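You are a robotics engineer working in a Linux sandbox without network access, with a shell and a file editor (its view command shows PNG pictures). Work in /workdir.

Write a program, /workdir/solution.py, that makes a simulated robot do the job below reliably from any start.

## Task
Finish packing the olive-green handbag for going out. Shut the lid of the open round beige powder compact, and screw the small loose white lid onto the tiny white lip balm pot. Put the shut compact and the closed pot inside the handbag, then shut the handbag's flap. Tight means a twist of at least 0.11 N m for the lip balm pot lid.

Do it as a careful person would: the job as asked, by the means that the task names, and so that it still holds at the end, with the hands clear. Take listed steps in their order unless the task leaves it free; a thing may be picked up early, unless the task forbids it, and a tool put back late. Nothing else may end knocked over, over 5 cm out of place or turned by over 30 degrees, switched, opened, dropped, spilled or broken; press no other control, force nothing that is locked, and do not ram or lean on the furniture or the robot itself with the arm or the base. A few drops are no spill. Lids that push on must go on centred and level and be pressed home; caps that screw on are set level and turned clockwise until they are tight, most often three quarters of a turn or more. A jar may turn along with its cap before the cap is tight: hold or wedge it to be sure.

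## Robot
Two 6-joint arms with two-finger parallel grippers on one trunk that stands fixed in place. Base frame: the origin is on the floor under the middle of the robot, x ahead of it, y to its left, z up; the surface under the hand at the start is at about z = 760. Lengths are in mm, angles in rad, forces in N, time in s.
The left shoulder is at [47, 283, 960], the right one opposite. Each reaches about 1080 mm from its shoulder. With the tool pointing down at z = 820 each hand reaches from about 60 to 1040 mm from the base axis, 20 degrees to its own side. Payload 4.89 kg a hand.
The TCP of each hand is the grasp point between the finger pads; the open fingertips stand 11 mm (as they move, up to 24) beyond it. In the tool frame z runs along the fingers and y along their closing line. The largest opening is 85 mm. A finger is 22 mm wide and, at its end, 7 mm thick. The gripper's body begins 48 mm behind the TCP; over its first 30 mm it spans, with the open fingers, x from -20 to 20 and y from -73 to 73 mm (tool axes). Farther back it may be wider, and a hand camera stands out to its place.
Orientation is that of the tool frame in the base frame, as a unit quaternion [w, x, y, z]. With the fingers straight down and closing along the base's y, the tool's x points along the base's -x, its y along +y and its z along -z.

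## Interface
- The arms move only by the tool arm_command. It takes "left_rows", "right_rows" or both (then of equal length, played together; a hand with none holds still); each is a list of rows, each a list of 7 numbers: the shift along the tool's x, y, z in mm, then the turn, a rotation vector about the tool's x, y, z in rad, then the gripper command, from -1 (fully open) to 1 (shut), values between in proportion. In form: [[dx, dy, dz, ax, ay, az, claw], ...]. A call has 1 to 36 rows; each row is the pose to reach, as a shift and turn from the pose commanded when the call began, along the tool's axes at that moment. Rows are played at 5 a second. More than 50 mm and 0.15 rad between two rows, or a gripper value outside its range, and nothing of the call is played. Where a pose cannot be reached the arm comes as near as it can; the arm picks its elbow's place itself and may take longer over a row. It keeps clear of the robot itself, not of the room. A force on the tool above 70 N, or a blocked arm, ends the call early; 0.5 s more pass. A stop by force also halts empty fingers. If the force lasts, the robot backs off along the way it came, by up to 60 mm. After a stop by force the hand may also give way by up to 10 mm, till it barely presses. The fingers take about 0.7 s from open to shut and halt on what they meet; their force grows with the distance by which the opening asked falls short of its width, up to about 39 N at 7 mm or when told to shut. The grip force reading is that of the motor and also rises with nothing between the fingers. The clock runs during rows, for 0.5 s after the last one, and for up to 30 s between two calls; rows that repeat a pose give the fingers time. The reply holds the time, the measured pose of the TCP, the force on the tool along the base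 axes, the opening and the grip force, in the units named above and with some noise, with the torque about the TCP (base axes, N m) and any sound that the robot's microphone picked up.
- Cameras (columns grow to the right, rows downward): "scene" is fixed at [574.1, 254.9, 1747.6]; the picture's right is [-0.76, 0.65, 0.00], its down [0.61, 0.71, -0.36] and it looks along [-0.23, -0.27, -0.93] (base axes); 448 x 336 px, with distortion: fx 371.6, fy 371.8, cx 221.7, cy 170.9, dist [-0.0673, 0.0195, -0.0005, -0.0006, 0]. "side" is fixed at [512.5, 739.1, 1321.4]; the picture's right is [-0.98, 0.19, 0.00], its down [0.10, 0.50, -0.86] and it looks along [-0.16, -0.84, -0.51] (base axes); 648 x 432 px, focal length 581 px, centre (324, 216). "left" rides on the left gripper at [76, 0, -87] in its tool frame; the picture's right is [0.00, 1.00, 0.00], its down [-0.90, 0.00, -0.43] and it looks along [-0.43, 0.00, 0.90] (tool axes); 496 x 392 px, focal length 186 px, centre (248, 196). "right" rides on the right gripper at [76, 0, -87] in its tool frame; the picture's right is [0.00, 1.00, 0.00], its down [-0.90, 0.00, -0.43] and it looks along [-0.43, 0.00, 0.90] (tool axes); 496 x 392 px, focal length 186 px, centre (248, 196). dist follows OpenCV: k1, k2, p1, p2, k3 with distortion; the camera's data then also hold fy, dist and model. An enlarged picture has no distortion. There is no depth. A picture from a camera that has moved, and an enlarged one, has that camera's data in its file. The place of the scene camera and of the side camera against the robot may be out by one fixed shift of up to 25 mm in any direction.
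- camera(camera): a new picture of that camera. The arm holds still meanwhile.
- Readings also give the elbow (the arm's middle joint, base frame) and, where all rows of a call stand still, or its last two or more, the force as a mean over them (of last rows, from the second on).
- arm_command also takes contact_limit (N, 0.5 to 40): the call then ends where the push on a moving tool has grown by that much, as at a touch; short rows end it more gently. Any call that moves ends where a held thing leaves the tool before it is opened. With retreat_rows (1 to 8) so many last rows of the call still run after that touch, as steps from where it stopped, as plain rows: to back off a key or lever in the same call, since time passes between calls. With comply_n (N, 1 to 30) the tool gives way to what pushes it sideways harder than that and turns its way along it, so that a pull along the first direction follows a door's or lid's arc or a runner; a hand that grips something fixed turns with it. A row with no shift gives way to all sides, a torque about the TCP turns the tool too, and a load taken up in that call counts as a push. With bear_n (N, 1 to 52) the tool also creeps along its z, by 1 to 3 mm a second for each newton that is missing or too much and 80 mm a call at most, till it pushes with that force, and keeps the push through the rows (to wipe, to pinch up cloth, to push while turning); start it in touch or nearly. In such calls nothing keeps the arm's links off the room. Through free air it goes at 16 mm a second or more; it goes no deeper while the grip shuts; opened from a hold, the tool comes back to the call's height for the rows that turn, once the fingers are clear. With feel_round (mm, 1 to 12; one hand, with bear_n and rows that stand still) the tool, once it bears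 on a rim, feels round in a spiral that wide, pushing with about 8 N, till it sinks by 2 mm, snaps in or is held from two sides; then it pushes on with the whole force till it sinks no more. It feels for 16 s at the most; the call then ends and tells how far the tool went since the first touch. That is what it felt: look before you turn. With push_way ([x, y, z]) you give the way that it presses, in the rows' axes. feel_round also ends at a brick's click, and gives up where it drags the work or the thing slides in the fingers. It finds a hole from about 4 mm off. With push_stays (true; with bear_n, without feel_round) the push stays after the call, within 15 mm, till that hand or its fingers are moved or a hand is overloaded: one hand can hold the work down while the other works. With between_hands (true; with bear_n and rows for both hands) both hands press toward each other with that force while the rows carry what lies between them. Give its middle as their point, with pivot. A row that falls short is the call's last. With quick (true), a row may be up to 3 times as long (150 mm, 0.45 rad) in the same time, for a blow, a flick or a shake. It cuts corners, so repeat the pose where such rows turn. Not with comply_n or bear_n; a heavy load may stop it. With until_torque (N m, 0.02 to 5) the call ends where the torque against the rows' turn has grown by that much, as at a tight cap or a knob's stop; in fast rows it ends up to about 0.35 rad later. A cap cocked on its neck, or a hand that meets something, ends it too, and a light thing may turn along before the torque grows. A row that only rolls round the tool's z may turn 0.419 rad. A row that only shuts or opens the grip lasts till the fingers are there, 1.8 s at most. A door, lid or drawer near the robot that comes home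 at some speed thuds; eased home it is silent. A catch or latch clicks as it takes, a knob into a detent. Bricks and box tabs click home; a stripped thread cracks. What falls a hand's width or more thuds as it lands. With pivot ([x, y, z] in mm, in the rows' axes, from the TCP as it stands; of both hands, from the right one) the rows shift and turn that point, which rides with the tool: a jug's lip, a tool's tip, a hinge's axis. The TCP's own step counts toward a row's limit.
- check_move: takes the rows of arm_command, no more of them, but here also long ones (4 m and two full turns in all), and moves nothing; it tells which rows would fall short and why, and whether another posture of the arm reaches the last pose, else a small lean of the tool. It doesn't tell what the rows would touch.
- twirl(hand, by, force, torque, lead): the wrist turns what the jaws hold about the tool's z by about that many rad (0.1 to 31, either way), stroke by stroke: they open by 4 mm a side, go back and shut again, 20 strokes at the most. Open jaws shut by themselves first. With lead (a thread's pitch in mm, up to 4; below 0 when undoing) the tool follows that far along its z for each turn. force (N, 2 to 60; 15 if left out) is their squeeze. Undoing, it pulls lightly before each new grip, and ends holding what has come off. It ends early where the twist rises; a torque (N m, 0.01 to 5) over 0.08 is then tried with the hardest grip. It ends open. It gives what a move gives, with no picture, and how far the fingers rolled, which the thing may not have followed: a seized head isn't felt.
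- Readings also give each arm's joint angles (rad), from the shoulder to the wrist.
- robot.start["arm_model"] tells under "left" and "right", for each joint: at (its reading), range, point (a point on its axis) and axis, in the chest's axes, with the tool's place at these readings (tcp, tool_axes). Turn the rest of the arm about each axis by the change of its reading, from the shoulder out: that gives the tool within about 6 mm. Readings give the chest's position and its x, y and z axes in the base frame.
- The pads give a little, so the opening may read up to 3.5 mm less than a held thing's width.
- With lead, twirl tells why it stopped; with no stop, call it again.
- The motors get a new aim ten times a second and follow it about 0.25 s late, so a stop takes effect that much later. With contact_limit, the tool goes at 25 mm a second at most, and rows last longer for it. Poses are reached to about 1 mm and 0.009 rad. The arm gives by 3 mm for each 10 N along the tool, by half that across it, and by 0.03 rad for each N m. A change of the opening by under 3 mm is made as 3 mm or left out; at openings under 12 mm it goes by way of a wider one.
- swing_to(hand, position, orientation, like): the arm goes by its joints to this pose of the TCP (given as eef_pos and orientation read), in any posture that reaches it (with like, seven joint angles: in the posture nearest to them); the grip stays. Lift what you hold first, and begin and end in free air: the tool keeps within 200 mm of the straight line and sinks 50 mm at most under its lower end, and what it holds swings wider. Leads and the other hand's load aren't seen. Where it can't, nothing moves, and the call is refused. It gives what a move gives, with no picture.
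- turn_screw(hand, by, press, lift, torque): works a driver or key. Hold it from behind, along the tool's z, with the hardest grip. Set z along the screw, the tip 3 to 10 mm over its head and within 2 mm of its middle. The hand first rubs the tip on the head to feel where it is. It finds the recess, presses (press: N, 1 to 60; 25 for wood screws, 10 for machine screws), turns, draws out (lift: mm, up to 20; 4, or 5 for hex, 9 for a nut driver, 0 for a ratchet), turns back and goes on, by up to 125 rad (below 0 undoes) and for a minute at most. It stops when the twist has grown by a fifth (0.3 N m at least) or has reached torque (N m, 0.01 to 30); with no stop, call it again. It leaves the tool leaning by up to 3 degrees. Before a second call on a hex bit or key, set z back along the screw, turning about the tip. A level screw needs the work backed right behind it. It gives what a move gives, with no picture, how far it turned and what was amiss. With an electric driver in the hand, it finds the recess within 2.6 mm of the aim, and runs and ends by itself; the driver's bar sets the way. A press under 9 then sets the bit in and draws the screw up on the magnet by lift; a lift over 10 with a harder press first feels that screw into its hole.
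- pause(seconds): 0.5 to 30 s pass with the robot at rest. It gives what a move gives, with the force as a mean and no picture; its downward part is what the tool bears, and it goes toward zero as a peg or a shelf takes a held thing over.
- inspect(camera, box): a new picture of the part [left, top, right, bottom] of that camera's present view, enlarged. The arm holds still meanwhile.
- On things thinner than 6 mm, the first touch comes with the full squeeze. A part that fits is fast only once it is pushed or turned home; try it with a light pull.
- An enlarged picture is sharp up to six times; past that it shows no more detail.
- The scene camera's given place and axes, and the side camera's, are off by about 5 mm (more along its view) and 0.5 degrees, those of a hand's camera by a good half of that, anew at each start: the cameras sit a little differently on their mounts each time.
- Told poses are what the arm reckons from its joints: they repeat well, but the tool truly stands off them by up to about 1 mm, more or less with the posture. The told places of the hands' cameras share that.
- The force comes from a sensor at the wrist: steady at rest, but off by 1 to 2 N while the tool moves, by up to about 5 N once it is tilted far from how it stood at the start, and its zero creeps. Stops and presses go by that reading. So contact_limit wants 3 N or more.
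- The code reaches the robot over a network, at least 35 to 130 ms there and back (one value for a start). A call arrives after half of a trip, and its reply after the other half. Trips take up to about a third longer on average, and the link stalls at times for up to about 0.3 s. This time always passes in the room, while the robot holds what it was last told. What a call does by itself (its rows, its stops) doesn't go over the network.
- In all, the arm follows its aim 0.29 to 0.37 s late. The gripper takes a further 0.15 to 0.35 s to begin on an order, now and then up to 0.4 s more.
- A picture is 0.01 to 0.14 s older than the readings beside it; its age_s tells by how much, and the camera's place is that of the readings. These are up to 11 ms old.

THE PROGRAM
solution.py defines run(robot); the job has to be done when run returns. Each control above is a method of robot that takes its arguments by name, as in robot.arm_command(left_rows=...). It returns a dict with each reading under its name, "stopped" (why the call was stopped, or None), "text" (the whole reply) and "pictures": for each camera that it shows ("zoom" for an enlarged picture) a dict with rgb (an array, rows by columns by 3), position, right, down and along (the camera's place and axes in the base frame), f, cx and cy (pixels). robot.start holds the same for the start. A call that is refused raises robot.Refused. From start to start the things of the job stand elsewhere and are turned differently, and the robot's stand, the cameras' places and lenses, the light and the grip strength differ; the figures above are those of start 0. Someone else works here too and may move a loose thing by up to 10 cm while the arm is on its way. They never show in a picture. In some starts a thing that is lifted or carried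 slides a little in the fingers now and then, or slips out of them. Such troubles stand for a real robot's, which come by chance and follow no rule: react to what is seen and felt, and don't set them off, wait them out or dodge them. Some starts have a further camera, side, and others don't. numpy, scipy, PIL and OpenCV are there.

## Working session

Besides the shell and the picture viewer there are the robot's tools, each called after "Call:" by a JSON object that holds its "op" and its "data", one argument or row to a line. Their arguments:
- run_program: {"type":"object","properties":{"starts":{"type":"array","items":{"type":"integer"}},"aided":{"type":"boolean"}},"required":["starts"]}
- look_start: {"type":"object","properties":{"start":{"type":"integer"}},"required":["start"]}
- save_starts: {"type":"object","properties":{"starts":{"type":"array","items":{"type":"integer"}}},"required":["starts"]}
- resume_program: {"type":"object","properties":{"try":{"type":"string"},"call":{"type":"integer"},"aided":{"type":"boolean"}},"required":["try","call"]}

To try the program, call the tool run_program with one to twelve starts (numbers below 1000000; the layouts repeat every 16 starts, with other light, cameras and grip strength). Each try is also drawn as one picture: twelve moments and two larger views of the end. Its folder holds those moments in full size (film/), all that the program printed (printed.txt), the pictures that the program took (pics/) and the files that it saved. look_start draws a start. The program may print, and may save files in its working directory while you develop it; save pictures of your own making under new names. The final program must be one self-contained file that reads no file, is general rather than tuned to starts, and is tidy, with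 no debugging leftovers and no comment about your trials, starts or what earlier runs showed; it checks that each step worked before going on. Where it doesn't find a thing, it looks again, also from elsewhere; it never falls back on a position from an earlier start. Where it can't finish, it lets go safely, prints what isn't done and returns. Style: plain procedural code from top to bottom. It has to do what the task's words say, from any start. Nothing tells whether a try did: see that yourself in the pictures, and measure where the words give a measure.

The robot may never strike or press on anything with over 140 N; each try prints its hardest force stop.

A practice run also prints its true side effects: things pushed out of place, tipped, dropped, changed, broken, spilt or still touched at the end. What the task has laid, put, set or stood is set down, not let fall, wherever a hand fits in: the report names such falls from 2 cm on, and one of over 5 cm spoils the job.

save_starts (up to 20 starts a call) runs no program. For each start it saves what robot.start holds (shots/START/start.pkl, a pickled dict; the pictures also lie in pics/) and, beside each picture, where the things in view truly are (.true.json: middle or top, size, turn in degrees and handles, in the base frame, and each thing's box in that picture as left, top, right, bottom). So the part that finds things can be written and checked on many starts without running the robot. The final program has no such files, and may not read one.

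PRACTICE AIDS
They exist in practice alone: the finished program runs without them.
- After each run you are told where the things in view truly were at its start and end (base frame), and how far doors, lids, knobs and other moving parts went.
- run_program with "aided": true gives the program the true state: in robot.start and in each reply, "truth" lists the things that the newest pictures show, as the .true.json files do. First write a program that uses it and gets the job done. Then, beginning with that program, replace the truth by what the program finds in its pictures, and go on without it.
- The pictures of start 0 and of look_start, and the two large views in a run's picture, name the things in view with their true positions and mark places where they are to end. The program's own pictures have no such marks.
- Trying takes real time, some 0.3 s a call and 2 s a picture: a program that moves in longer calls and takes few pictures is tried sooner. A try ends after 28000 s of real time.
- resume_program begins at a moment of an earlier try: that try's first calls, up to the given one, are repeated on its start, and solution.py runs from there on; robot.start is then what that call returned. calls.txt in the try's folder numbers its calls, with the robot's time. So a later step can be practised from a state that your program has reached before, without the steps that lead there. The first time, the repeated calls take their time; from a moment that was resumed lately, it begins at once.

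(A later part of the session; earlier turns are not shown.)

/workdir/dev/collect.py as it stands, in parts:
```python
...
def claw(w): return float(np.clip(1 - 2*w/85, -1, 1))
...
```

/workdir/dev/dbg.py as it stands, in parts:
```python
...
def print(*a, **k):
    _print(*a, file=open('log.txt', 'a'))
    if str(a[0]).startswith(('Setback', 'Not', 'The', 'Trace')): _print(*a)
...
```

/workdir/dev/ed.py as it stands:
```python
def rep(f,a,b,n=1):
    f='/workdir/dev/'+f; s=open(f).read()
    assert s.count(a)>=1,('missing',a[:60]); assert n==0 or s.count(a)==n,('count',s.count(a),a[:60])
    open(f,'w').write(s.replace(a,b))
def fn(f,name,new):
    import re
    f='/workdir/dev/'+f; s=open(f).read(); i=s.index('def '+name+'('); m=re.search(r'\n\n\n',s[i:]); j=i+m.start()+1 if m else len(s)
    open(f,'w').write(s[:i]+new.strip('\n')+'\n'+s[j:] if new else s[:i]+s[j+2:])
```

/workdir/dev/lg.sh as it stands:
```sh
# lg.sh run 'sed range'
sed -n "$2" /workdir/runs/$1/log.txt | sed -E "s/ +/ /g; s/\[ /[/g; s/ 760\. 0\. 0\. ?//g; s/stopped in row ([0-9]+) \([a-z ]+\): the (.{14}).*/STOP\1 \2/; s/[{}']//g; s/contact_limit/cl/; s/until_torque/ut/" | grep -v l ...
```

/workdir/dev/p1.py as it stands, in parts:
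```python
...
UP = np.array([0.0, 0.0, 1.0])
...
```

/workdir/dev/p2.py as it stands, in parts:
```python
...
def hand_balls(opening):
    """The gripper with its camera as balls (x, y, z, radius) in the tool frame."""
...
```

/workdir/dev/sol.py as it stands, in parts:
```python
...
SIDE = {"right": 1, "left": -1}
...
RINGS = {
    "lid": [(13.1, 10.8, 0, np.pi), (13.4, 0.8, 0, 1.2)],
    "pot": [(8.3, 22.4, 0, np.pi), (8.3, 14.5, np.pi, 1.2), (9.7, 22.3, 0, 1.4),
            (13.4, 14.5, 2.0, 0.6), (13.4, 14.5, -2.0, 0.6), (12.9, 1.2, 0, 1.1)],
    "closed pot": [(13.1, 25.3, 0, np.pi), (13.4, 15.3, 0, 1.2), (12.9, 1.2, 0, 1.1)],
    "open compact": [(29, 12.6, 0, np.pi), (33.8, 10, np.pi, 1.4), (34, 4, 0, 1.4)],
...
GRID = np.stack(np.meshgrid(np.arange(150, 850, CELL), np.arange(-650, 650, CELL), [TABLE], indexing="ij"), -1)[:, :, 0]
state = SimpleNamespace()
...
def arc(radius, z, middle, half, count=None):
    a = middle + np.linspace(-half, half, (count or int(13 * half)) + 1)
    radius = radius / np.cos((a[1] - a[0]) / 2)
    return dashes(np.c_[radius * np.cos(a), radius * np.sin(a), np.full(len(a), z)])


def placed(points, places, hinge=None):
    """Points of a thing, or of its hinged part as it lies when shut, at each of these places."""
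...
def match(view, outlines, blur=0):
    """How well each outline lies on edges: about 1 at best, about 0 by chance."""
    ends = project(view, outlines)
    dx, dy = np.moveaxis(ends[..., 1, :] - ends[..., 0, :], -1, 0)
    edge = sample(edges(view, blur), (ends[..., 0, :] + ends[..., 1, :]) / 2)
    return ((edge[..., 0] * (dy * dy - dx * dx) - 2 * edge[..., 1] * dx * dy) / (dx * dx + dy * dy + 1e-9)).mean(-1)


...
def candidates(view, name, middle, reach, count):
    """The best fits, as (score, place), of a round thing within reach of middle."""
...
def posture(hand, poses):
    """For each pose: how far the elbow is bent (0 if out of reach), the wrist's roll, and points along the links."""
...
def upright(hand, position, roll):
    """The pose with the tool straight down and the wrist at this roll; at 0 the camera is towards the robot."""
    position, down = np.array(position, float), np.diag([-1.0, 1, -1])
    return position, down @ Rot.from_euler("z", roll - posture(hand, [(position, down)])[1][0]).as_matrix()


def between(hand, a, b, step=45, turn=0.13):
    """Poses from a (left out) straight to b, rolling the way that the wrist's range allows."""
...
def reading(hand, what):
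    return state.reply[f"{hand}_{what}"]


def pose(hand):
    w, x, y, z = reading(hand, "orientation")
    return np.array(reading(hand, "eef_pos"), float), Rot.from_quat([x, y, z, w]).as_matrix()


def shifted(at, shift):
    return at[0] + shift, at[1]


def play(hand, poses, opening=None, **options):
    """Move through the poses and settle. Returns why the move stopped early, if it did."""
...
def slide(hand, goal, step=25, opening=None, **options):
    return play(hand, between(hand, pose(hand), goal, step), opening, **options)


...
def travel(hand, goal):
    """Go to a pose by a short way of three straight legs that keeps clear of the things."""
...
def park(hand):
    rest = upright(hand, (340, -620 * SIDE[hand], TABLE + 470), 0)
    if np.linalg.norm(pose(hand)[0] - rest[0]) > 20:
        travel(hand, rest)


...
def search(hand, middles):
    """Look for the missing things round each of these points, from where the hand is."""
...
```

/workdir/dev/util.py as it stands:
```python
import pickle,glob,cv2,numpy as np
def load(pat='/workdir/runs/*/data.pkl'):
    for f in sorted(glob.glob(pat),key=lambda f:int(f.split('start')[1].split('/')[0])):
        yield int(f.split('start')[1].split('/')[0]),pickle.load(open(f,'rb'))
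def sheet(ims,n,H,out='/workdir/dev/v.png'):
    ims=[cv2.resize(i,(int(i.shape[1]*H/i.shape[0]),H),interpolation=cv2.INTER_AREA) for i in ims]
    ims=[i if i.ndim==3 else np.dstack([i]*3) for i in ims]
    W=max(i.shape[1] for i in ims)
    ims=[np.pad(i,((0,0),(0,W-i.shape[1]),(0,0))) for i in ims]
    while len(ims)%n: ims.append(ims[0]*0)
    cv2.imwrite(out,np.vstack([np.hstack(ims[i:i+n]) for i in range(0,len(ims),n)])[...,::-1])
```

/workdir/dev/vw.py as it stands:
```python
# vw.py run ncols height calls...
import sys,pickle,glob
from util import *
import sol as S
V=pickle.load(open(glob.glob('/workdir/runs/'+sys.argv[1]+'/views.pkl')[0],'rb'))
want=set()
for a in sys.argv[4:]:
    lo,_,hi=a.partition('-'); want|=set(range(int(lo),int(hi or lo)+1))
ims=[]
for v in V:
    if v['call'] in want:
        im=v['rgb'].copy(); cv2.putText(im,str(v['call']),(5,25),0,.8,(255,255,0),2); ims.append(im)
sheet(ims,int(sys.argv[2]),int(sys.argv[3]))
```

```bash
cd /workdir/dev; sh lg.sh 018_start33 '91,$p' | head -30; python3 vw.py 018_start33 4 300 12-19 69 65; cp v.png v2.png; python3 vw.py 018_start34 2 400 22
```

```text
#108 t173 l 24 ([702. 229. 1200.7] R(yaw-149 tilt0)) F [-0.5, 0.3, 0.2] Mz -0.03 o 42.1 
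Setback: not to be seen: shut compact
#111 t177 l 11 ([412.1 42.6 1200.7] R(yaw-120 tilt0)) F [0.0, -0.5, 0.5] Mz -0.01 o 42.1 
 fit_bag (view [0.1 0. ]) -> (0.57 [491.6 107.5 760. 145.2 150. ]) 0.3s
 fit bag [491.6 107.5 760. 145.2 150. ] (0.65 [490.7 107.5 760. 145.3 150. ])
 find_bag (left) -> True 0.4s
#114 t184 l 27 ([338.6 619.2 1232. ] R(yaw58 tilt0)) F [-0.3, -0.9, 0.0] Mz 0.0 o 42.1 
#115 t188 r 14 ([510.2 -169.6 1199.1] R(yaw0 tilt0)) F [-0.9, 0.2, 0.2] Mz -0.01 o 85.0 
 rec pot ((0.56 [350.1 -223.9]))
 rec lid ((0.86 [360.2 -89.8]))
 rec shut compact ((0.60 [403.6 -401.7]))
 hand_to_turn (pot) -> (left) 0.0s
 plan_pick (lid (left) (0) -2.80) -> None 0.1s
 plan_pick (lid view range(-50, 51, 10)) -> (left R(yaw-46 tilt29)) 0.3s
#125 t194 r 14 ([338. -619.1 1229.7] R(yaw-58 tilt0)) F [-0.5, -0.2, -0.5] Mz -0.02 o 85.0 
#126 t200 l 23 ([334.6 -63.4 850.4] R(yaw-46 tilt29)) F [-1.7, 0.2, 0.0] Mz 0.1 o 42.1 
 rec lid ((0.63 [360.9 -89.9]))
#128 t204 l 6 cl: 8 ([357. -85.1 788.4] R(yaw-46 tilt29)) F [-1.2, 0.5, 1.1] Mz 0.06 o 42.1 
#129 t206 l 1 ([356.3 -86. 787.1] R(yaw-46 tilt29)) F [-1.8, 1.2, 0.8] Mz 0.06 o 42.1 
#130 t208 l 3 ([356.3 -86. 787.1] R(yaw-46 tilt29)) F [-1.4, 0.6, 0.9] Mz 0.07 o 26.6 
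#131 t210 l 5 ([336.2 -63.7 850.5] R(yaw-46 tilt30)) F [-1.0, -0.3, -0.1] Mz 0.07 o 26.6 
#132 t214 l 12 ([345.1 -305.8 846.2] R(yaw-46 tilt29)) F [-1.3, 0.5, 0.8] Mz 0.07 o 26.6 
#133 t216 l 2 ([346. -306.7 803.4] R(yaw-46 tilt29)) F [-2.1, 0.8, 0.4] Mz 0.09 o 26.6 
#134 t218 l 10 cl: 4 ([345.2 -306.3 787.4] R(yaw-46 tilt29)) F [-1.8, 0.0, 1.6] Mz 0.11 o 26.6 STOP12 force on the t
#135 t221 l 3 ([345.2 -306.3 787.4] R(yaw-46 tilt29)) F [-2.3, 0.0, 0.8] Mz 0.12 o 42.1 
#136 t223 l 3 ([324.6 -284.1 849.1] R(yaw-46 tilt29)) F [-1.0, -0.3, -0.4] Mz 0.08 o 42.1 
 rec lid ((0.71 [349.5 -310.7]))
 plan_pick (lid (left) (0) -2.80) -> (left R(yaw101 tilt0)) 0.0s
#138 t226 l 24 ([332.4 -292.5 851.8] R(yaw2 tilt20)) F [-0.4, -0.2, 0.0] Mz 0.03 o 42.1 
Setback: the left hand did not get where it was sent (None)
```

View /workdir/dev/v2.png

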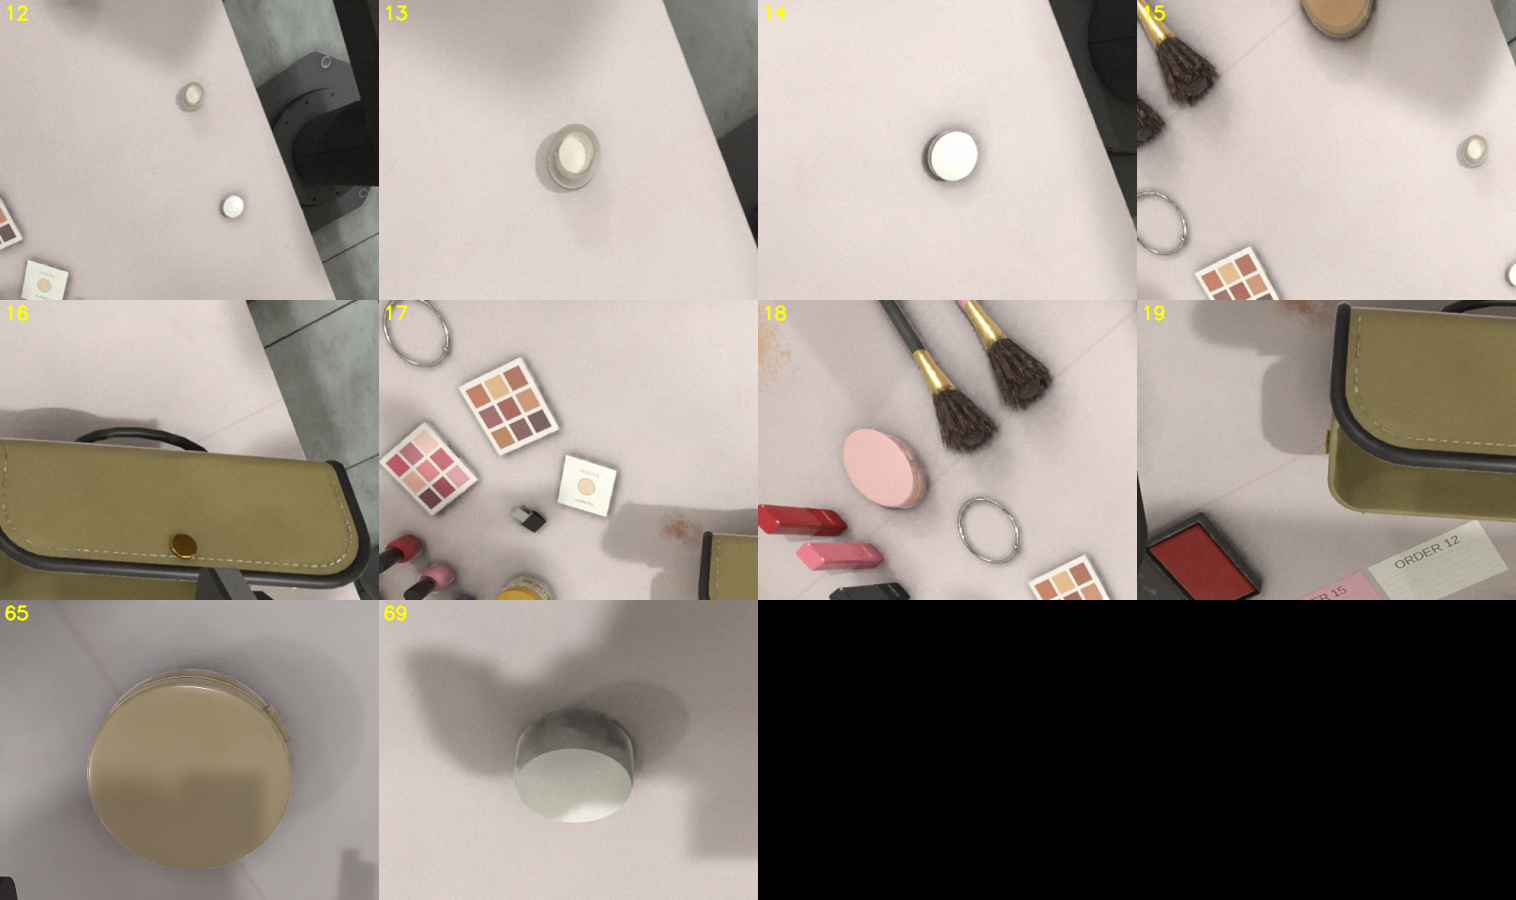

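View /workdir/dev/v.png

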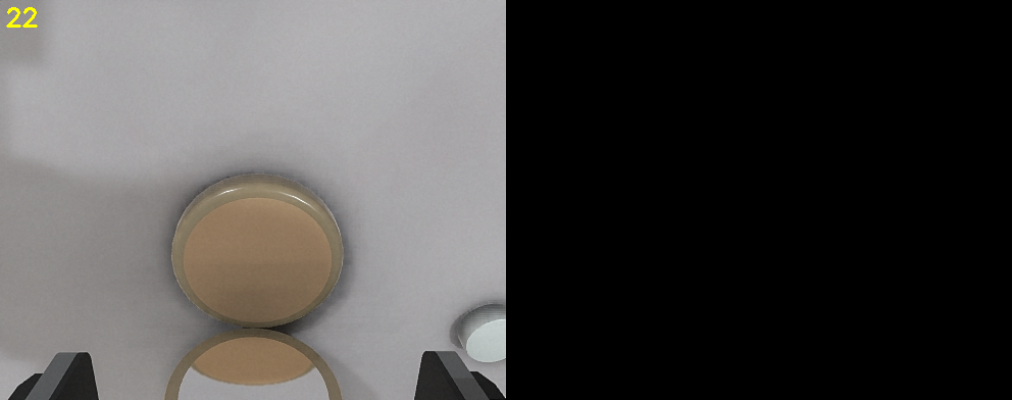

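```bash
cd /workdir/dev; cat > pre.py <<'E'

np.set_printoptions(precision=1, suppress=True, linewidth=200)
def setup(robot):
    state.robot, state.reply, state.held, state.packer = robot, robot.start, None, None
    state.claw, state.mount, state.table_tint = {h: max(-1, 1 - 2 * reading(h, "opening") / 85) for h in SIDE}, {}, {}
    state.things = {}; state.bare = np.zeros(GRID.shape[:2], np.uint8)
def rows_of(hand, poses):
    tcp, axes = pose(hand)
    return {hand + "_rows": [np.r_[(p - tcp) @ axes, Rot.from_matrix(axes.T @ r).as_rotvec(), state.claw[hand]].tolist() for p, r in poses]}
E
cat sol.py pre.py > ../solution.py; cat >> ../solution.py <<'E'

def run(robot):
    setup(robot); h = "left"
    goal = upright(h, (349.5, -310.7, 856), -2.8)
    r = robot.check_move(**rows_of(h, between(h, pose(h), goal)))
    print({k: v for k, v in r.items() if k not in ("pictures",)})
    print(robot.start["text"])
    slide(h, goal); print(state.reply["text"])
    robot.camera(camera="scene")
E
```

```text
(no output)
```

Call:
{"op": "resume_program", "data": {
  "try": "018_start33",
  "call": 136
}}

```text
start 33: the program ran to its end; ended at 225 s after 3 calls; force stops 0; side effects: none; picture: runs/020_start33/film.png
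truly, at the start (base frame, mm): beige compact lid middle [404.0, -445.0, 804.0], turned to 100.1 degrees (shut 0.0, open 120.0); lip balm pot middle [350.0, -224.0, 771.0], turned -94.0 degrees; olive handbag top [490.0, 107.0, 766.0], turned 145.0 degrees; powder compact middle [403.0, -401.0, 766.0], turned -178.0 degrees; olive handbag flap middle [432.0, 23.0, 951.0], turned to 150.0 degrees (shut 0.0, open 150.0); olive handbag middle [490.0, 107.0, 830.0], turned 145.0 degrees; lip balm pot lid middle [360.0, -90.0, 765.0], turned 90.0 degrees
truly, at the end (base frame, mm): beige compact lid middle [403.0, -401.0, 777.0], turned to -0.0 degrees (shut 0.0, open 120.0); lip balm pot middle [350.0, -224.0, 771.0], turned -94.0 degrees; olive handbag top [490.0, 107.0, 766.0], turned 145.0 degrees; powder compact middle [403.0, -401.0, 766.0], turned -178.0 degrees; olive handbag flap middle [432.0, 23.0, 951.0], turned to 150.0 degrees (shut 0.0, open 150.0); lip balm pot lid middle [349.0, -311.0, 765.0], turned 92.0 degrees; makeup brush middle [570.0, -490.0, 776.0], turned 94.0 degrees; nude eyeshadow palette lid middle [660.0, -240.0, 771.0], turned to -0.0 degrees (shut 0.0, open 120.0); nude eyeshadow palette middle [660.0, -240.0, 764.0], turned -98.0 degrees; makeup brush middle [635.0, -490.0, 776.0], turned 87.0 degrees; highlighter box middle [640.0, -130.0, 764.0], turned -48.0 degrees; thin bangle middle [695.0, -345.0, 762.0], turned 120.0 degrees; olive handbag middle [490.0, 107.0, 830.0], turned 145.0 degrees; binder clip lever middle [724.0, -131.0, 768.0], turned to -0.0 degrees (shut 0.0, open 41.0); binder clip middle [725.0, -133.0, 764.0], turned -170.0 degrees; pink compact lid middle [740.0, -435.0, 777.0], turned to -0.0 degrees (shut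 0.0, open 120.0)
truly, parts that move: beige compact lid turns from 0 (shut) to 120 (open) degrees: 100.1 at the start, -0 to 100.1 on the way, -0 at the end; olive handbag flap turns from 0 (shut) to 150 (open) degrees: 150 at the start, 150 to 150 on the way, 150 at the end; nude eyeshadow palette lid turns from 0 (shut) to 120 (open) degrees: -0 at the start, -0 to -0 on the way, -0 at the end; binder clip lever turns from 0 (shut) to 41 (open) degrees: -0 at the start, -0 to -0 on the way, -0 at the end; water spray bottle trigger turns from 0 (shut) to 20 (open) degrees: -0 at the start, -0 to -0 on the way, -0 at the end; desk fan vanes turns from 0 (shut) to 180 (open) degrees: -0 at the start, -0 to -0 on the way, -0 at the end; kitchen scale tare button slides from 0 (shut) to 2 (open) mm: -0 at the start, -0 to -0 on the way, -0 at the end; pink compact lid turns from 0 (shut) to 120 (open) degrees: -0 at the start, -0 to -0 on the way, -0 at the end
{'stopped': None, 'text': 'left hand would fall short: row 8, 9, 10, 11, 12, 13, 14, 15, 16, 17, 18, 19, 20, 21 (row 8: the arm would meet the other arm; short by 2.0 mm and 0.175 rad; another posture of the arm reaches the last pose)', 'left hand would fall short': 'row 8, 9, 10, 11, 12, 13, 14, 15, 16, 17, 18, 19, 20, 21 (row 8: the arm would meet the other arm; short by 2.0 mm and 0.175 rad; another posture of the arm reaches the last pose)'}
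clock: 222.6
left_eef_pos: [324.8, -283.9, 849.5]
left_orientation: [0.237, 0.38, 0.889, -0.103]
left_contact_force: [-1.0, -0.3, -0.4]
left_mean force: [-1.44, 0.35, -0.01]
left_moment: [0.02, -0.13, 0.08]
left_opening: 42.1
left_finger_force: 0.1
left_joint angles: [1.073, 0.679, 0.0, 1.688, 2.873, 1.7, 0.234]
left_elbow: [180.9, 182.0, 1291.1]
right_eef_pos: [338.0, -619.0, 1229.9]
right_orientation: [0.0, 0.489, 0.872, 0.002]
right_contact_force: [-0.4, 0.2, 0.2]
right_mean force: [-0.34, 0.08, 0.09]
right_moment: [-0.02, -0.03, -0.03]
right_opening: 85.0
right_finger_force: 0.1
right_joint angles: [-1.026, -0.384, 0.0, 1.649, 1.264, 1.567, -0.005]
right_elbow: [-17.1, -280.0, 1354.0]
left joints allow a turn about the tool's z of: [3.142, -0.873]
chest position: [0.2, 0.3, 960.1]
chest axes: [[1.0, 0.0, 0.0], [0.0, 1.0, 0.0], [0.0, 0.0, 1.0]]
clock: 225.1
left_eef_pos: [332.5, -292.8, 851.0]
left_orientation: [0.124, -0.003, 0.984, -0.131]
left_contact_force: [-1.9, 0.4, -0.2]
left_moment: [-0.08, -0.25, 0.05]
left_opening: 42.1
left_finger_force: 0.0
left_joint angles: [1.058, 0.691, 0.0, 1.553, 2.597, 1.66, 1.049]
left_elbow: [187.1, 180.0, 1287.0]
left hand out of reach, approached as far as the arm can: row 8 (row 8: the arm would meet the other arm; short by 2.0 mm and 0.175 rad)
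right_eef_pos: [337.9, -619.1, 1229.9]
right_orientation: [0.0, 0.489, 0.872, 0.002]
right_contact_force: [-0.5, -0.1, 0.2]
right_moment: [0.01, -0.05, -0.03]
right_opening: 85.0
right_finger_force: 0.0
right_joint angles: [-1.026, -0.384, 0.0, 1.649, 1.264, 1.567, -0.005]
right_elbow: [-17.1, -280.0, 1354.0]
left joints allow a turn about the tool's z of: [4.014, 0.0]
chest position: [0.2, 0.3, 960.1]
chest axes: [[1.0, 0.0, 0.0], [0.0, 1.0, 0.0], [0.0, 0.0, 1.0]]
```

```bash
cd /workdir/dev; cat sol.py pre.py > ../solution.py; cat >> ../solution.py <<'E'

def run(robot):
    import pickle
    setup(robot); h = "left"; out = []
    park("right"); travel(h, upright(h, (430, -50, 1150), 0))
    g = np.random.default_rng(1)
    while len(out) < 420:
        p = g.uniform([250, -480, 790], [520, 100 if len(out) < 280 else 520, 900])
        if len(out) % 5 == 0: p[2] = g.uniform(900, 1260)
        goal = upright(h, p, g.uniform(-2.85, 2.85))
        tilt = 0 if p[2] > 900 else g.choice([0, 0, 1, 1, 1]) * g.uniform(-50, 50)
        goal = p, goal[1] @ Rot.from_euler("y", tilt, degrees=True).as_matrix()
        way = between(h, pose(h), goal, 25, 0.1)
        if len(way) > 36 or posture(h, way)[0].min() < 0.3: continue
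        out.append((way, robot.check_move(**rows_of(h, way))["text"]))
    pickle.dump((pose("right"), out), open("checks.pkl", "wb"))
E
```

```text
(no output)
```

Call:
{"op": "run_program", "data": {
  "starts": [33]
}}

```text
start 33: the program ran to its end; ended at 48 s after 422 calls; force stops 0; side effects: none; picture: runs/021_start33/film.png
truly, at the start (base frame, mm): beige compact lid middle [404.0, -445.0, 804.0], turned to 100.1 degrees (shut 0.0, open 120.0); lip balm pot middle [350.0, -224.0, 771.0], turned -94.0 degrees; olive handbag top [490.0, 107.0, 766.0], turned 145.0 degrees; powder compact middle [403.0, -401.0, 766.0], turned -178.0 degrees; olive handbag flap middle [432.0, 23.0, 951.0], turned to 150.0 degrees (shut 0.0, open 150.0); olive handbag middle [490.0, 107.0, 830.0], turned 145.0 degrees; lip balm pot lid middle [360.0, -90.0, 765.0], turned 90.0 degrees
truly, at the end (base frame, mm): beige compact lid middle [404.0, -445.0, 804.0], turned to 100.1 degrees (shut 0.0, open 120.0); lip balm pot middle [350.0, -224.0, 771.0], turned -94.0 degrees; olive handbag top [490.0, 107.0, 766.0], turned 145.0 degrees; powder compact middle [403.0, -401.0, 766.0], turned -178.0 degrees; olive handbag flap middle [432.0, 23.0, 951.0], turned to 150.0 degrees (shut 0.0, open 150.0); olive handbag middle [490.0, 107.0, 830.0], turned 145.0 degrees; lip balm pot lid middle [360.0, -90.0, 765.0], turned 90.0 degrees; highlighter box middle [640.0, -130.0, 764.0], turned -48.0 degrees
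truly, parts that move: beige compact lid turns from 0 (shut) to 120 (open) degrees: 100.1 at the start, 100.1 to 100.1 on the way, 100.1 at the end; olive handbag flap turns from 0 (shut) to 150 (open) degrees: 150 at the start, 150 to 150 on the way, 150 at the end
```

```bash
cd /workdir/dev; cat > t.py <<'E'
import pickle,re,collections,numpy as np,sol as S
np.set_printoptions(precision=0,suppress=True,linewidth=200)
rp,out=pickle.load(open('../runs/021_start33/checks.pkl','rb'))
O=S.posture('right',[rp])[2][0]
R=collections.defaultdict(list); ok=[]
for way,t in out:
    m=re.search(r'\(row (\d+): ([^;]*);',t); L=S.posture('left',way)[2]
    D=np.linalg.norm(L[:,:,None]-O,axis=-1); d=D.min((1,2))
    n=int(m[1])-1 if m else len(way); ok.append(d[:n].min())
    if m: R[m[2]].append(np.r_[way[n][0],np.degrees(np.arccos(min(1,-way[n][1][2,2]))),d[n-1],d[n],np.unravel_index(D[n].argmin(),D[n].shape),L[n,0],L[n,14],np.degrees(S.posture('left',way)[0][n]),np.degrees(S.posture('left',way)[1][n])])
print(np.sort(ok)[:20], collections.Counter(t for _,t in out).most_common(1))
for k,v in R.items(): print(k,len(v)); print(np.array(v)[:14])
E
python3 t.py
```

```text
[ 89.  98. 100. 101. 101. 102. 102. 103. 105. 110. 110. 110. 111. 114. 118. 119. 119. 122. 123. 125.] [('every row is in reach', 379)]
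the arm would meet the other arm 35
[[ 286. -246.  812.    0.  147.  135.    0.   39.  286. -246. 1054.  366.  -85. 1054.   86.  -78.]
 [ 298. -324. 1050.    0.  130.  122.    6.   33.  298. -324. 1292.  383. -166. 1292.   48.   86.]
 [ 372. -313.  944.   17.  129.  115.    6.   36.  306. -331. 1176.  391. -174. 1170.   59.  -61.]
 [ 314. -274.  918.   14.  154.  138.    1.   37.  280. -229. 1154.  360.  -70. 1130.   86.  -11.]
 [ 317. -307.  878.    0.  145.  133.    4.   38.  317. -307. 1120.  398. -146. 1120.   68.    6.]
 [ 332. -379.  843.   12.  164.  158.    6.   39.  380. -398. 1080.  459. -238. 1097.   34.  -38.]
 [ 308. -290.  871.    0.  145.  133.    4.   38.  308. -290. 1113.  388. -129. 1113.   73.   -8.]
 [ 322. -368.  862.    0.  123.  112.    6.   38.  321. -368. 1104.  407. -210. 1104.   52. -117.]
 [ 299. -335.  917.    0.  119.  109.    6.   37.  299. -335. 1159.  386. -178. 1159.   60.   88.]
 [ 323. -293.  911.    0.  155.  143.    7.   37.  323. -293. 1153.  401. -131. 1153.   68.  -43.]
 [ 261. -176.  885.   19.   89.   78.    0.   37.  195. -223. 1113.  292.  -72. 1120.   92.   72.]
 [ 327. -258.  869.    0.  174.  162.    3.   38.  326. -258. 1111.  400.  -94. 1111.   78. -102.]
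 [ 340. -211.  843.   45.  103.  100.    0.   40.  171. -218. 1015.  274.  -75.  984.   97.  -64.]
 [ 294. -270.  883.    0.  144.  131.    3.   37.  294. -270. 1125.  375. -110. 1125.   77.  -51.]]
joint 6 at its end (1 is at the shoulder) 5
[[ 484.  307. 1102.    0.  489.  486.   32.   31.  484.  307. 1344.  377.  451. 1344.  105. -142.]
 [ 442.  432.  794.    2.  508.  519.   33.   31.  434.  438. 1035.  283.  534. 1033.  143. -119.]
 [ 448.  289. 1086.    0.  500.  497.   32.   31.  447.  289. 1328.  346.  437. 1328.  111. -143.]
 [ 393.  229.  868.    0.  494.  491.   32.   31.  393.  229. 1110.  319.  392. 1110.  137. -153.]
 [ 401.  419.  887.   13.  475.  476.   32.   31.  448.  391. 1123.  312.  508. 1139.  134. -128.]]
the arm would meet the robot's body 1
[[ 324.  361.  921.   35.  343.  326.   31.   31.  270.  489. 1119.   94.  496. 1154.  150.  -19.]]
```

```bash
cd /workdir/dev; cat > t.py <<'E'
import pickle,re,collections,numpy as np,sol as S
np.set_printoptions(precision=0,suppress=True,linewidth=200)
rp,out=pickle.load(open('../runs/021_start33/checks.pkl','rb'))
O=S.posture('right',[rp])[2][0]; print(O[-12],O[-1]); O=np.linspace(O[-12],O[-1],60)
B=S.hand_balls(85); bad=[];ok=[]
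for way,t in out:
    m=re.search(r'\(row (\d+): ([^;]*);',t); L=S.posture('left',way)[2]
    P=np.concatenate([[p+B[:,:3]@a.T for p,a in way],L],1); r=np.r_[B[:,3],np.full(L.shape[1],44)]
    n=int(m[1])-1 if m else len(way)
    d=(np.linalg.norm(P[:,:,None]-O,axis=-1).min(2)-r).min(1); ok.append(d[:n].min())
    if m and 'other' in m[2]: bad.append(d[n])
print(np.sort(ok)[:50]);print(np.sort(bad))
E
python3 t.py
```

```text
[ 106. -208. 1355.] [ 188. -341.  960.]
[41. 48. 53. 53. 55. 56. 57. 57. 61. 63. 65. 66. 66. 66. 70. 70. 70. 71. 71. 72. 72. 74. 75. 75. 75. 75. 75. 76. 76. 76. 76. 77. 77. 77. 78. 79. 79. 79. 79. 80. 80. 81. 81. 81. 82. 82. 83. 83. 83.
 83.]
[27. 33. 42. 46. 47. 51. 53. 54. 55. 58. 60. 62. 64. 64. 64. 64. 64. 65. 66. 66. 67. 67. 67. 67. 67. 67. 68. 68. 70. 71. 72. 73. 73. 76. 78.]
```

```bash
cd /workdir/dev; cat > t.py <<'E'
import pickle,glob
from util import *
import sol as S
np.set_printoptions(precision=2, suppress=True,linewidth=200)
L=[]
for f in sorted(glob.glob('../runs/01[68]*/views.pkl')):
    V=pickle.load(open(f,'rb')); P=None
    for v in V:
        if v['radius'] in (54,48) :
            if P is None: P=v['things']['shut compact']
            if np.linalg.norm(v['middle'][:2]-P[:2])<6: L.append((v,P))
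print(len(L),[int(np.degrees(np.arctan2(np.linalg.norm((v['eye']-P[:3])[:2]),v['eye'][2]-770))) for v,P in L])
rs=np.arange(29,35.1,.25); zs=np.arange(0,22.1,.5)
for mid,half in((np.pi,1.2),(0,1.2),(np.pi/2,.4)):
    M=np.zeros((len(rs),len(zs)))
    for v,P in L:
        p=P.copy(); p[3]=np.arctan2(*(v['eye']-P[:3])[1::-1])
        o=np.array([S.placed(S.arc(r,z,mid,half),[p])[0] for r in rs for z in zs])
        M+=S.match(v,o,0).reshape(M.shape)/len(L)
    for _ in range(4):
        i,j=np.unravel_index(M.argmax(),M.shape); print(round(mid,1),rs[i],zs[j],round(M[i,j],2),end=' | '); M[max(i-4,0):i+5,max(j-3,0):j+4]=0
    print()
pickle.dump(L,open('/tmp/L.pkl','wb'))
E
python3 t.py
```

```text
22 [24, 24, 23, 24, 23, 8, 8, 8, 8, 8, 23, 4, 4, 23, 25, 5, 5, 5, 24, 23, 15, 24]
3.1 34.25 20.0 0.64 | 3.1 35.0 18.0 0.55 | 3.1 33.5 22.0 0.53 | 3.1 35.0 16.0 0.4 | 
0 33.25 0.0 0.51 | 0 33.5 6.5 0.5 | 0 33.5 3.0 0.49 | 0 33.25 21.5 0.49 | 
1.6 33.75 22.0 0.54 | 1.6 34.25 20.0 0.49 | 1.6 34.5 18.0 0.44 | 1.6 33.75 16.0 0.39 | 
```

```bash
cd /workdir/dev; cat > t.py <<'E'
import pickle,glob
from util import *
import sol as S
np.set_printoptions(precision=2, suppress=True,linewidth=200)
L=pickle.load(open('/tmp/L.pkl','rb'))
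for R in ([(33.8, 19.5, np.pi, 1.5), (34, 4, 0, 1.5)],[(34, 20, np.pi, 1.6), (33.6, 3, 0, 1.4)],[(34, 20.3, np.pi, 1.6), (33.5, 2, 0, 1.4)],[(33.7, 21, 0, np.pi), (33.5, 2, 0, 1.3)],[(33.6, 21, 0, np.pi), (33.3, 0.5, 0, 1.3)],[(34.1, 20.3, np.pi, 1.6),(33.2, 21, 0, 1.4), (33.5, 2, 0, 1.3)]):
    S.RINGS['shut compact']=R; E=[]
    for v,P in L:
        s,p=S.candidates(v,'shut compact',P,12,4)[0]; u=(v['eye']-P[:3])[:2]; u/=np.linalg.norm(u)
        E.append([s,(p-P)[:2]@u,np.cross(np.r_[u,0],(p-P)[:3])[2],v['eye'][2]<1100])
    E=np.array(E)
    for n in 1,0: e=E[E[:,3]==n,:3]; print(e.mean(0),e.std(0),e[:,0].min().round(2),end='   ')
    print()
sheet([v['rgb'] for v,P in L][::3],4,330)
E
python3 t.py
```

```text
[ 0.59 -0.98  0.08] [0.03 0.38 0.45] 0.51   [ 0.83 -0.57 -0.09] [0.07 0.46 0.6 ] 0.6   
[ 0.61 -0.11  0.05] [0.03 0.64 0.48] 0.54   [ 0.82 -0.16 -0.08] [0.05 0.44 0.57] 0.69   
[0.65 0.26 0.03] [0.03 0.4  0.5 ] 0.61   [ 0.83 -0.11 -0.09] [0.03 0.42 0.58] 0.74   
[0.58 0.1  0.15] [0.04 0.53 0.45] 0.51   [ 0.77 -0.25 -0.11] [0.07 0.43 0.59] 0.65   
[0.59 0.06 0.14] [0.05 0.43 0.44] 0.5   [ 0.73 -0.29 -0.14] [0.05 0.42 0.61] 0.66   
[0.63 0.27 0.06] [0.04 0.37 0.49] 0.55   [ 0.77  0.   -0.07] [0.03 0.4  0.58] 0.74   
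```

View /workdir/dev/v.png

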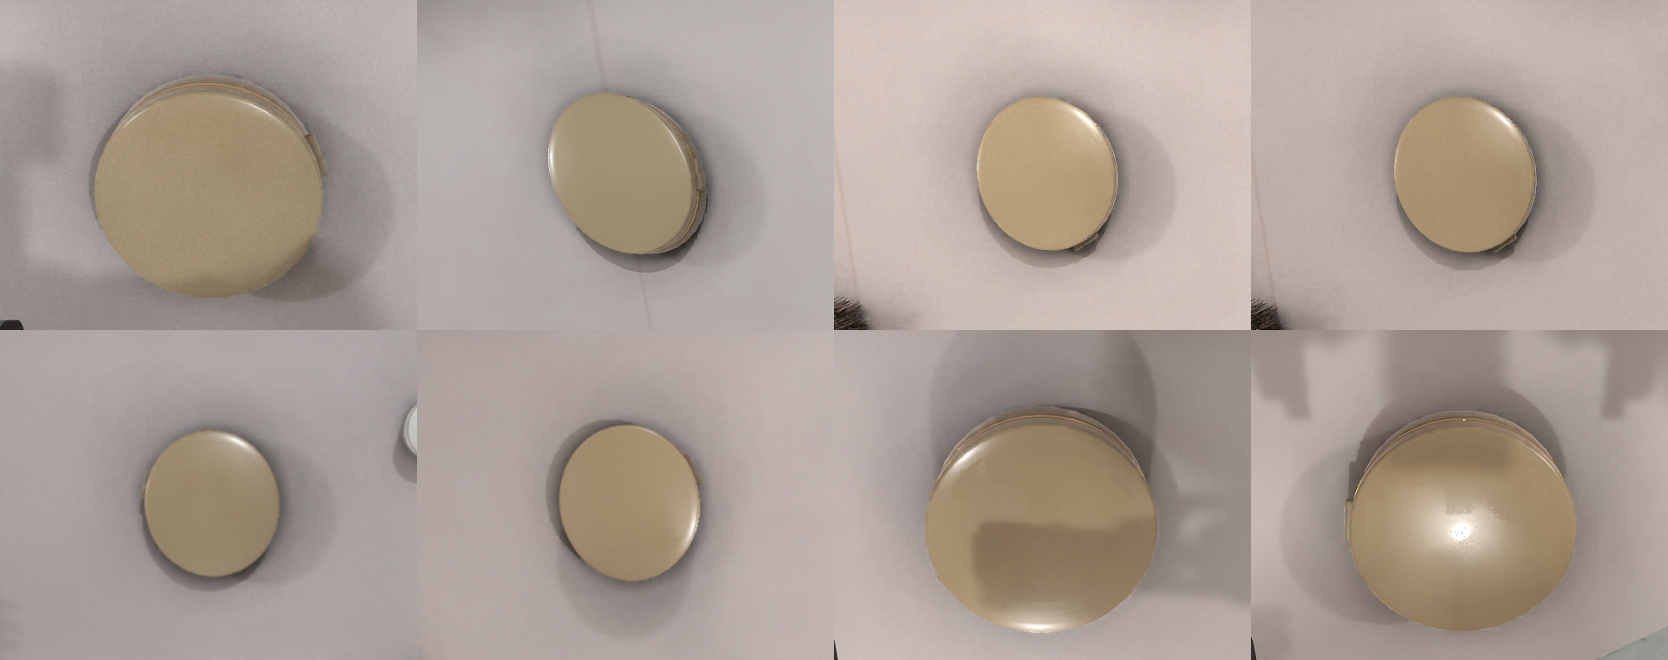

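```bash
cd /workdir/dev; python3 - <<'E'
from ed import *
rep('p1.py','[(33.8, 19.5, np.pi, 1.5), (34, 4, 0, 1.5)]','[(34, 20.3, np.pi, 1.6), (33.5, 2, 0, 1.4)]')
E
cat sol.py pre.py > ../solution.py; cat >> ../solution.py <<'E'

def run(robot):
    setup(robot); h = "right"; state.claw[h] = 1
    def say(): print(pose(h)[0], reading(h, "contact_force"), state.reply["clock"], [l for l in state.reply["text"].split("\n") if not l.startswith(("left_", "right_", "chest", "clock"))])
    play(h, [pose(h)] * 3, bear_n=10, feel_round=3); say()
    c = pose(h)
    for off in (0, 0), (2, 0), (0, -2.5), (-1.2, 1.2):
        slide(h, shifted(pose(h), 8 * UP)); slide(h, shifted(c, [*off, 7])); print(off, pose(h)[0])
        play(h, [pose(h)] * 3, bear_n=10, feel_round=3); say(); c = pose(h)
    robot.camera(camera=h)
E
```

```text
(no output)
```

Call:
{"op": "resume_program", "data": {
  "try": "018_start36",
  "call": 41
}}

```text
start 36: the program ran to its end; ended at 164 s after 14 calls; force stops 0; side effects: balm pot/cap is still touched; picture: runs/022_start36/film.png
truly, at the start (base frame, mm): beige compact lid middle [479.0, -153.0, 804.0], turned to 100.1 degrees (shut 0.0, open 120.0); lip balm pot middle [428.0, -88.0, 771.0], turned -3.0 degrees; olive handbag top [569.0, 96.0, 766.0], turned 51.0 degrees; powder compact middle [467.0, -195.0, 766.0], turned -15.0 degrees; olive handbag flap middle [490.0, 161.0, 951.0], turned to 150.0 degrees (shut 0.0, open 150.0)
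truly, at the end (base frame, mm): beige compact lid middle [467.0, -195.0, 777.0], turned to -0.0 degrees (shut 0.0, open 120.0); lip balm pot middle [434.0, -101.0, 771.0], turned -1.0 degrees; olive handbag top [569.0, 96.0, 766.0], turned 51.0 degrees; powder compact middle [467.0, -195.0, 766.0], turned -15.0 degrees; olive handbag flap middle [490.0, 161.0, 951.0], turned to 150.0 degrees (shut 0.0, open 150.0); lip balm pot lid middle [434.0, -101.0, 783.0], turned 80.0 degrees; highlighter box middle [590.0, -80.0, 764.0], turned -48.0 degrees; nude eyeshadow palette lid middle [610.0, -190.0, 771.0], turned to -0.0 degrees (shut 0.0, open 120.0); nude eyeshadow palette middle [610.0, -190.0, 764.0], turned -98.0 degrees; olive handbag middle [569.0, 96.0, 830.0], turned 51.0 degrees; binder clip lever middle [674.0, -81.0, 768.0], turned to -0.0 degrees (shut 0.0, open 41.0); binder clip middle [675.0, -83.0, 764.0], turned -170.0 degrees; thin bangle middle [645.0, -295.0, 762.0], turned 120.0 degrees; rose eyeshadow palette lid middle [735.0, -185.0, 771.0], turned to -0.0 degrees (shut 0.0, open 120.0); rose eyeshadow palette middle [735.0, -185.0, 764.0], turned -86.0 degrees; makeup brush middle [520.0, -440.0, 776.0], turned 94.0 degrees
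truly, parts that move: beige compact lid turns from 0 (shut) to 120 (open) degrees: 100.1 at the start, -0 to 100.1 on the way, -0 at the end; olive handbag flap turns from 0 (shut) to 150 (open) degrees: 150 at the start, 150 to 150 on the way, 150 at the end; nude eyeshadow palette lid turns from 0 (shut) to 120 (open) degrees: -0 at the start, -0 to -0 on the way, -0 at the end; binder clip lever turns from 0 (shut) to 41 (open) degrees: -0 at the start, -0 to -0 on the way, -0 at the end; rose eyeshadow palette lid turns from 0 (shut) to 120 (open) degrees: -0 at the start, -0 to -0 on the way, -0 at the end
[429.3 -89.5 803.7] [2.9, 0.1, 6.9] 82.9 ["right joints allow a turn about the tool's z of: [5.76, -0.175]", 'the right tool went since the first touch: [0.2, -1.5, -3.6]']
(0, 0) [430.2 -89.1 810.7]
[431.1 -91.6 803.8] [2.2, 0.2, 7.7] 103.1 ["right joints allow a turn about the tool's z of: [5.934, -0.175]", 'the right tool went since the first touch: [1.1, -2.6, 0.0]']
(2, 0) [433.  -91.7 810.1]
[433.1 -94.8 803.8] [1.4, -0.7, 7.5] 123.3 ["right joints allow a turn about the tool's z of: [5.934, -0.175]", 'the right tool went since the first touch: [0.1, -2.9, 0.0]']
(0, -2.5) [433.4 -96.7 810.1]
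[434.2 -99.3 803.7] [1.8, 1.1, 6.8] 143.5 ["right joints allow a turn about the tool's z of: [5.934, -0.175]", 'the right tool went since the first touch: [0.6, -2.7, 0.0]']
(-1.2, 1.2) [431.9 -98.2 811. ]
[ 432.8 -101.2  803.8] [0.0, 1.4, 7.5] 164.0 ["right joints allow a turn about the tool's z of: [5.934, -0.175]", 'the right tool went since the first touch: [0.5, -3.1, 0.0]']
```

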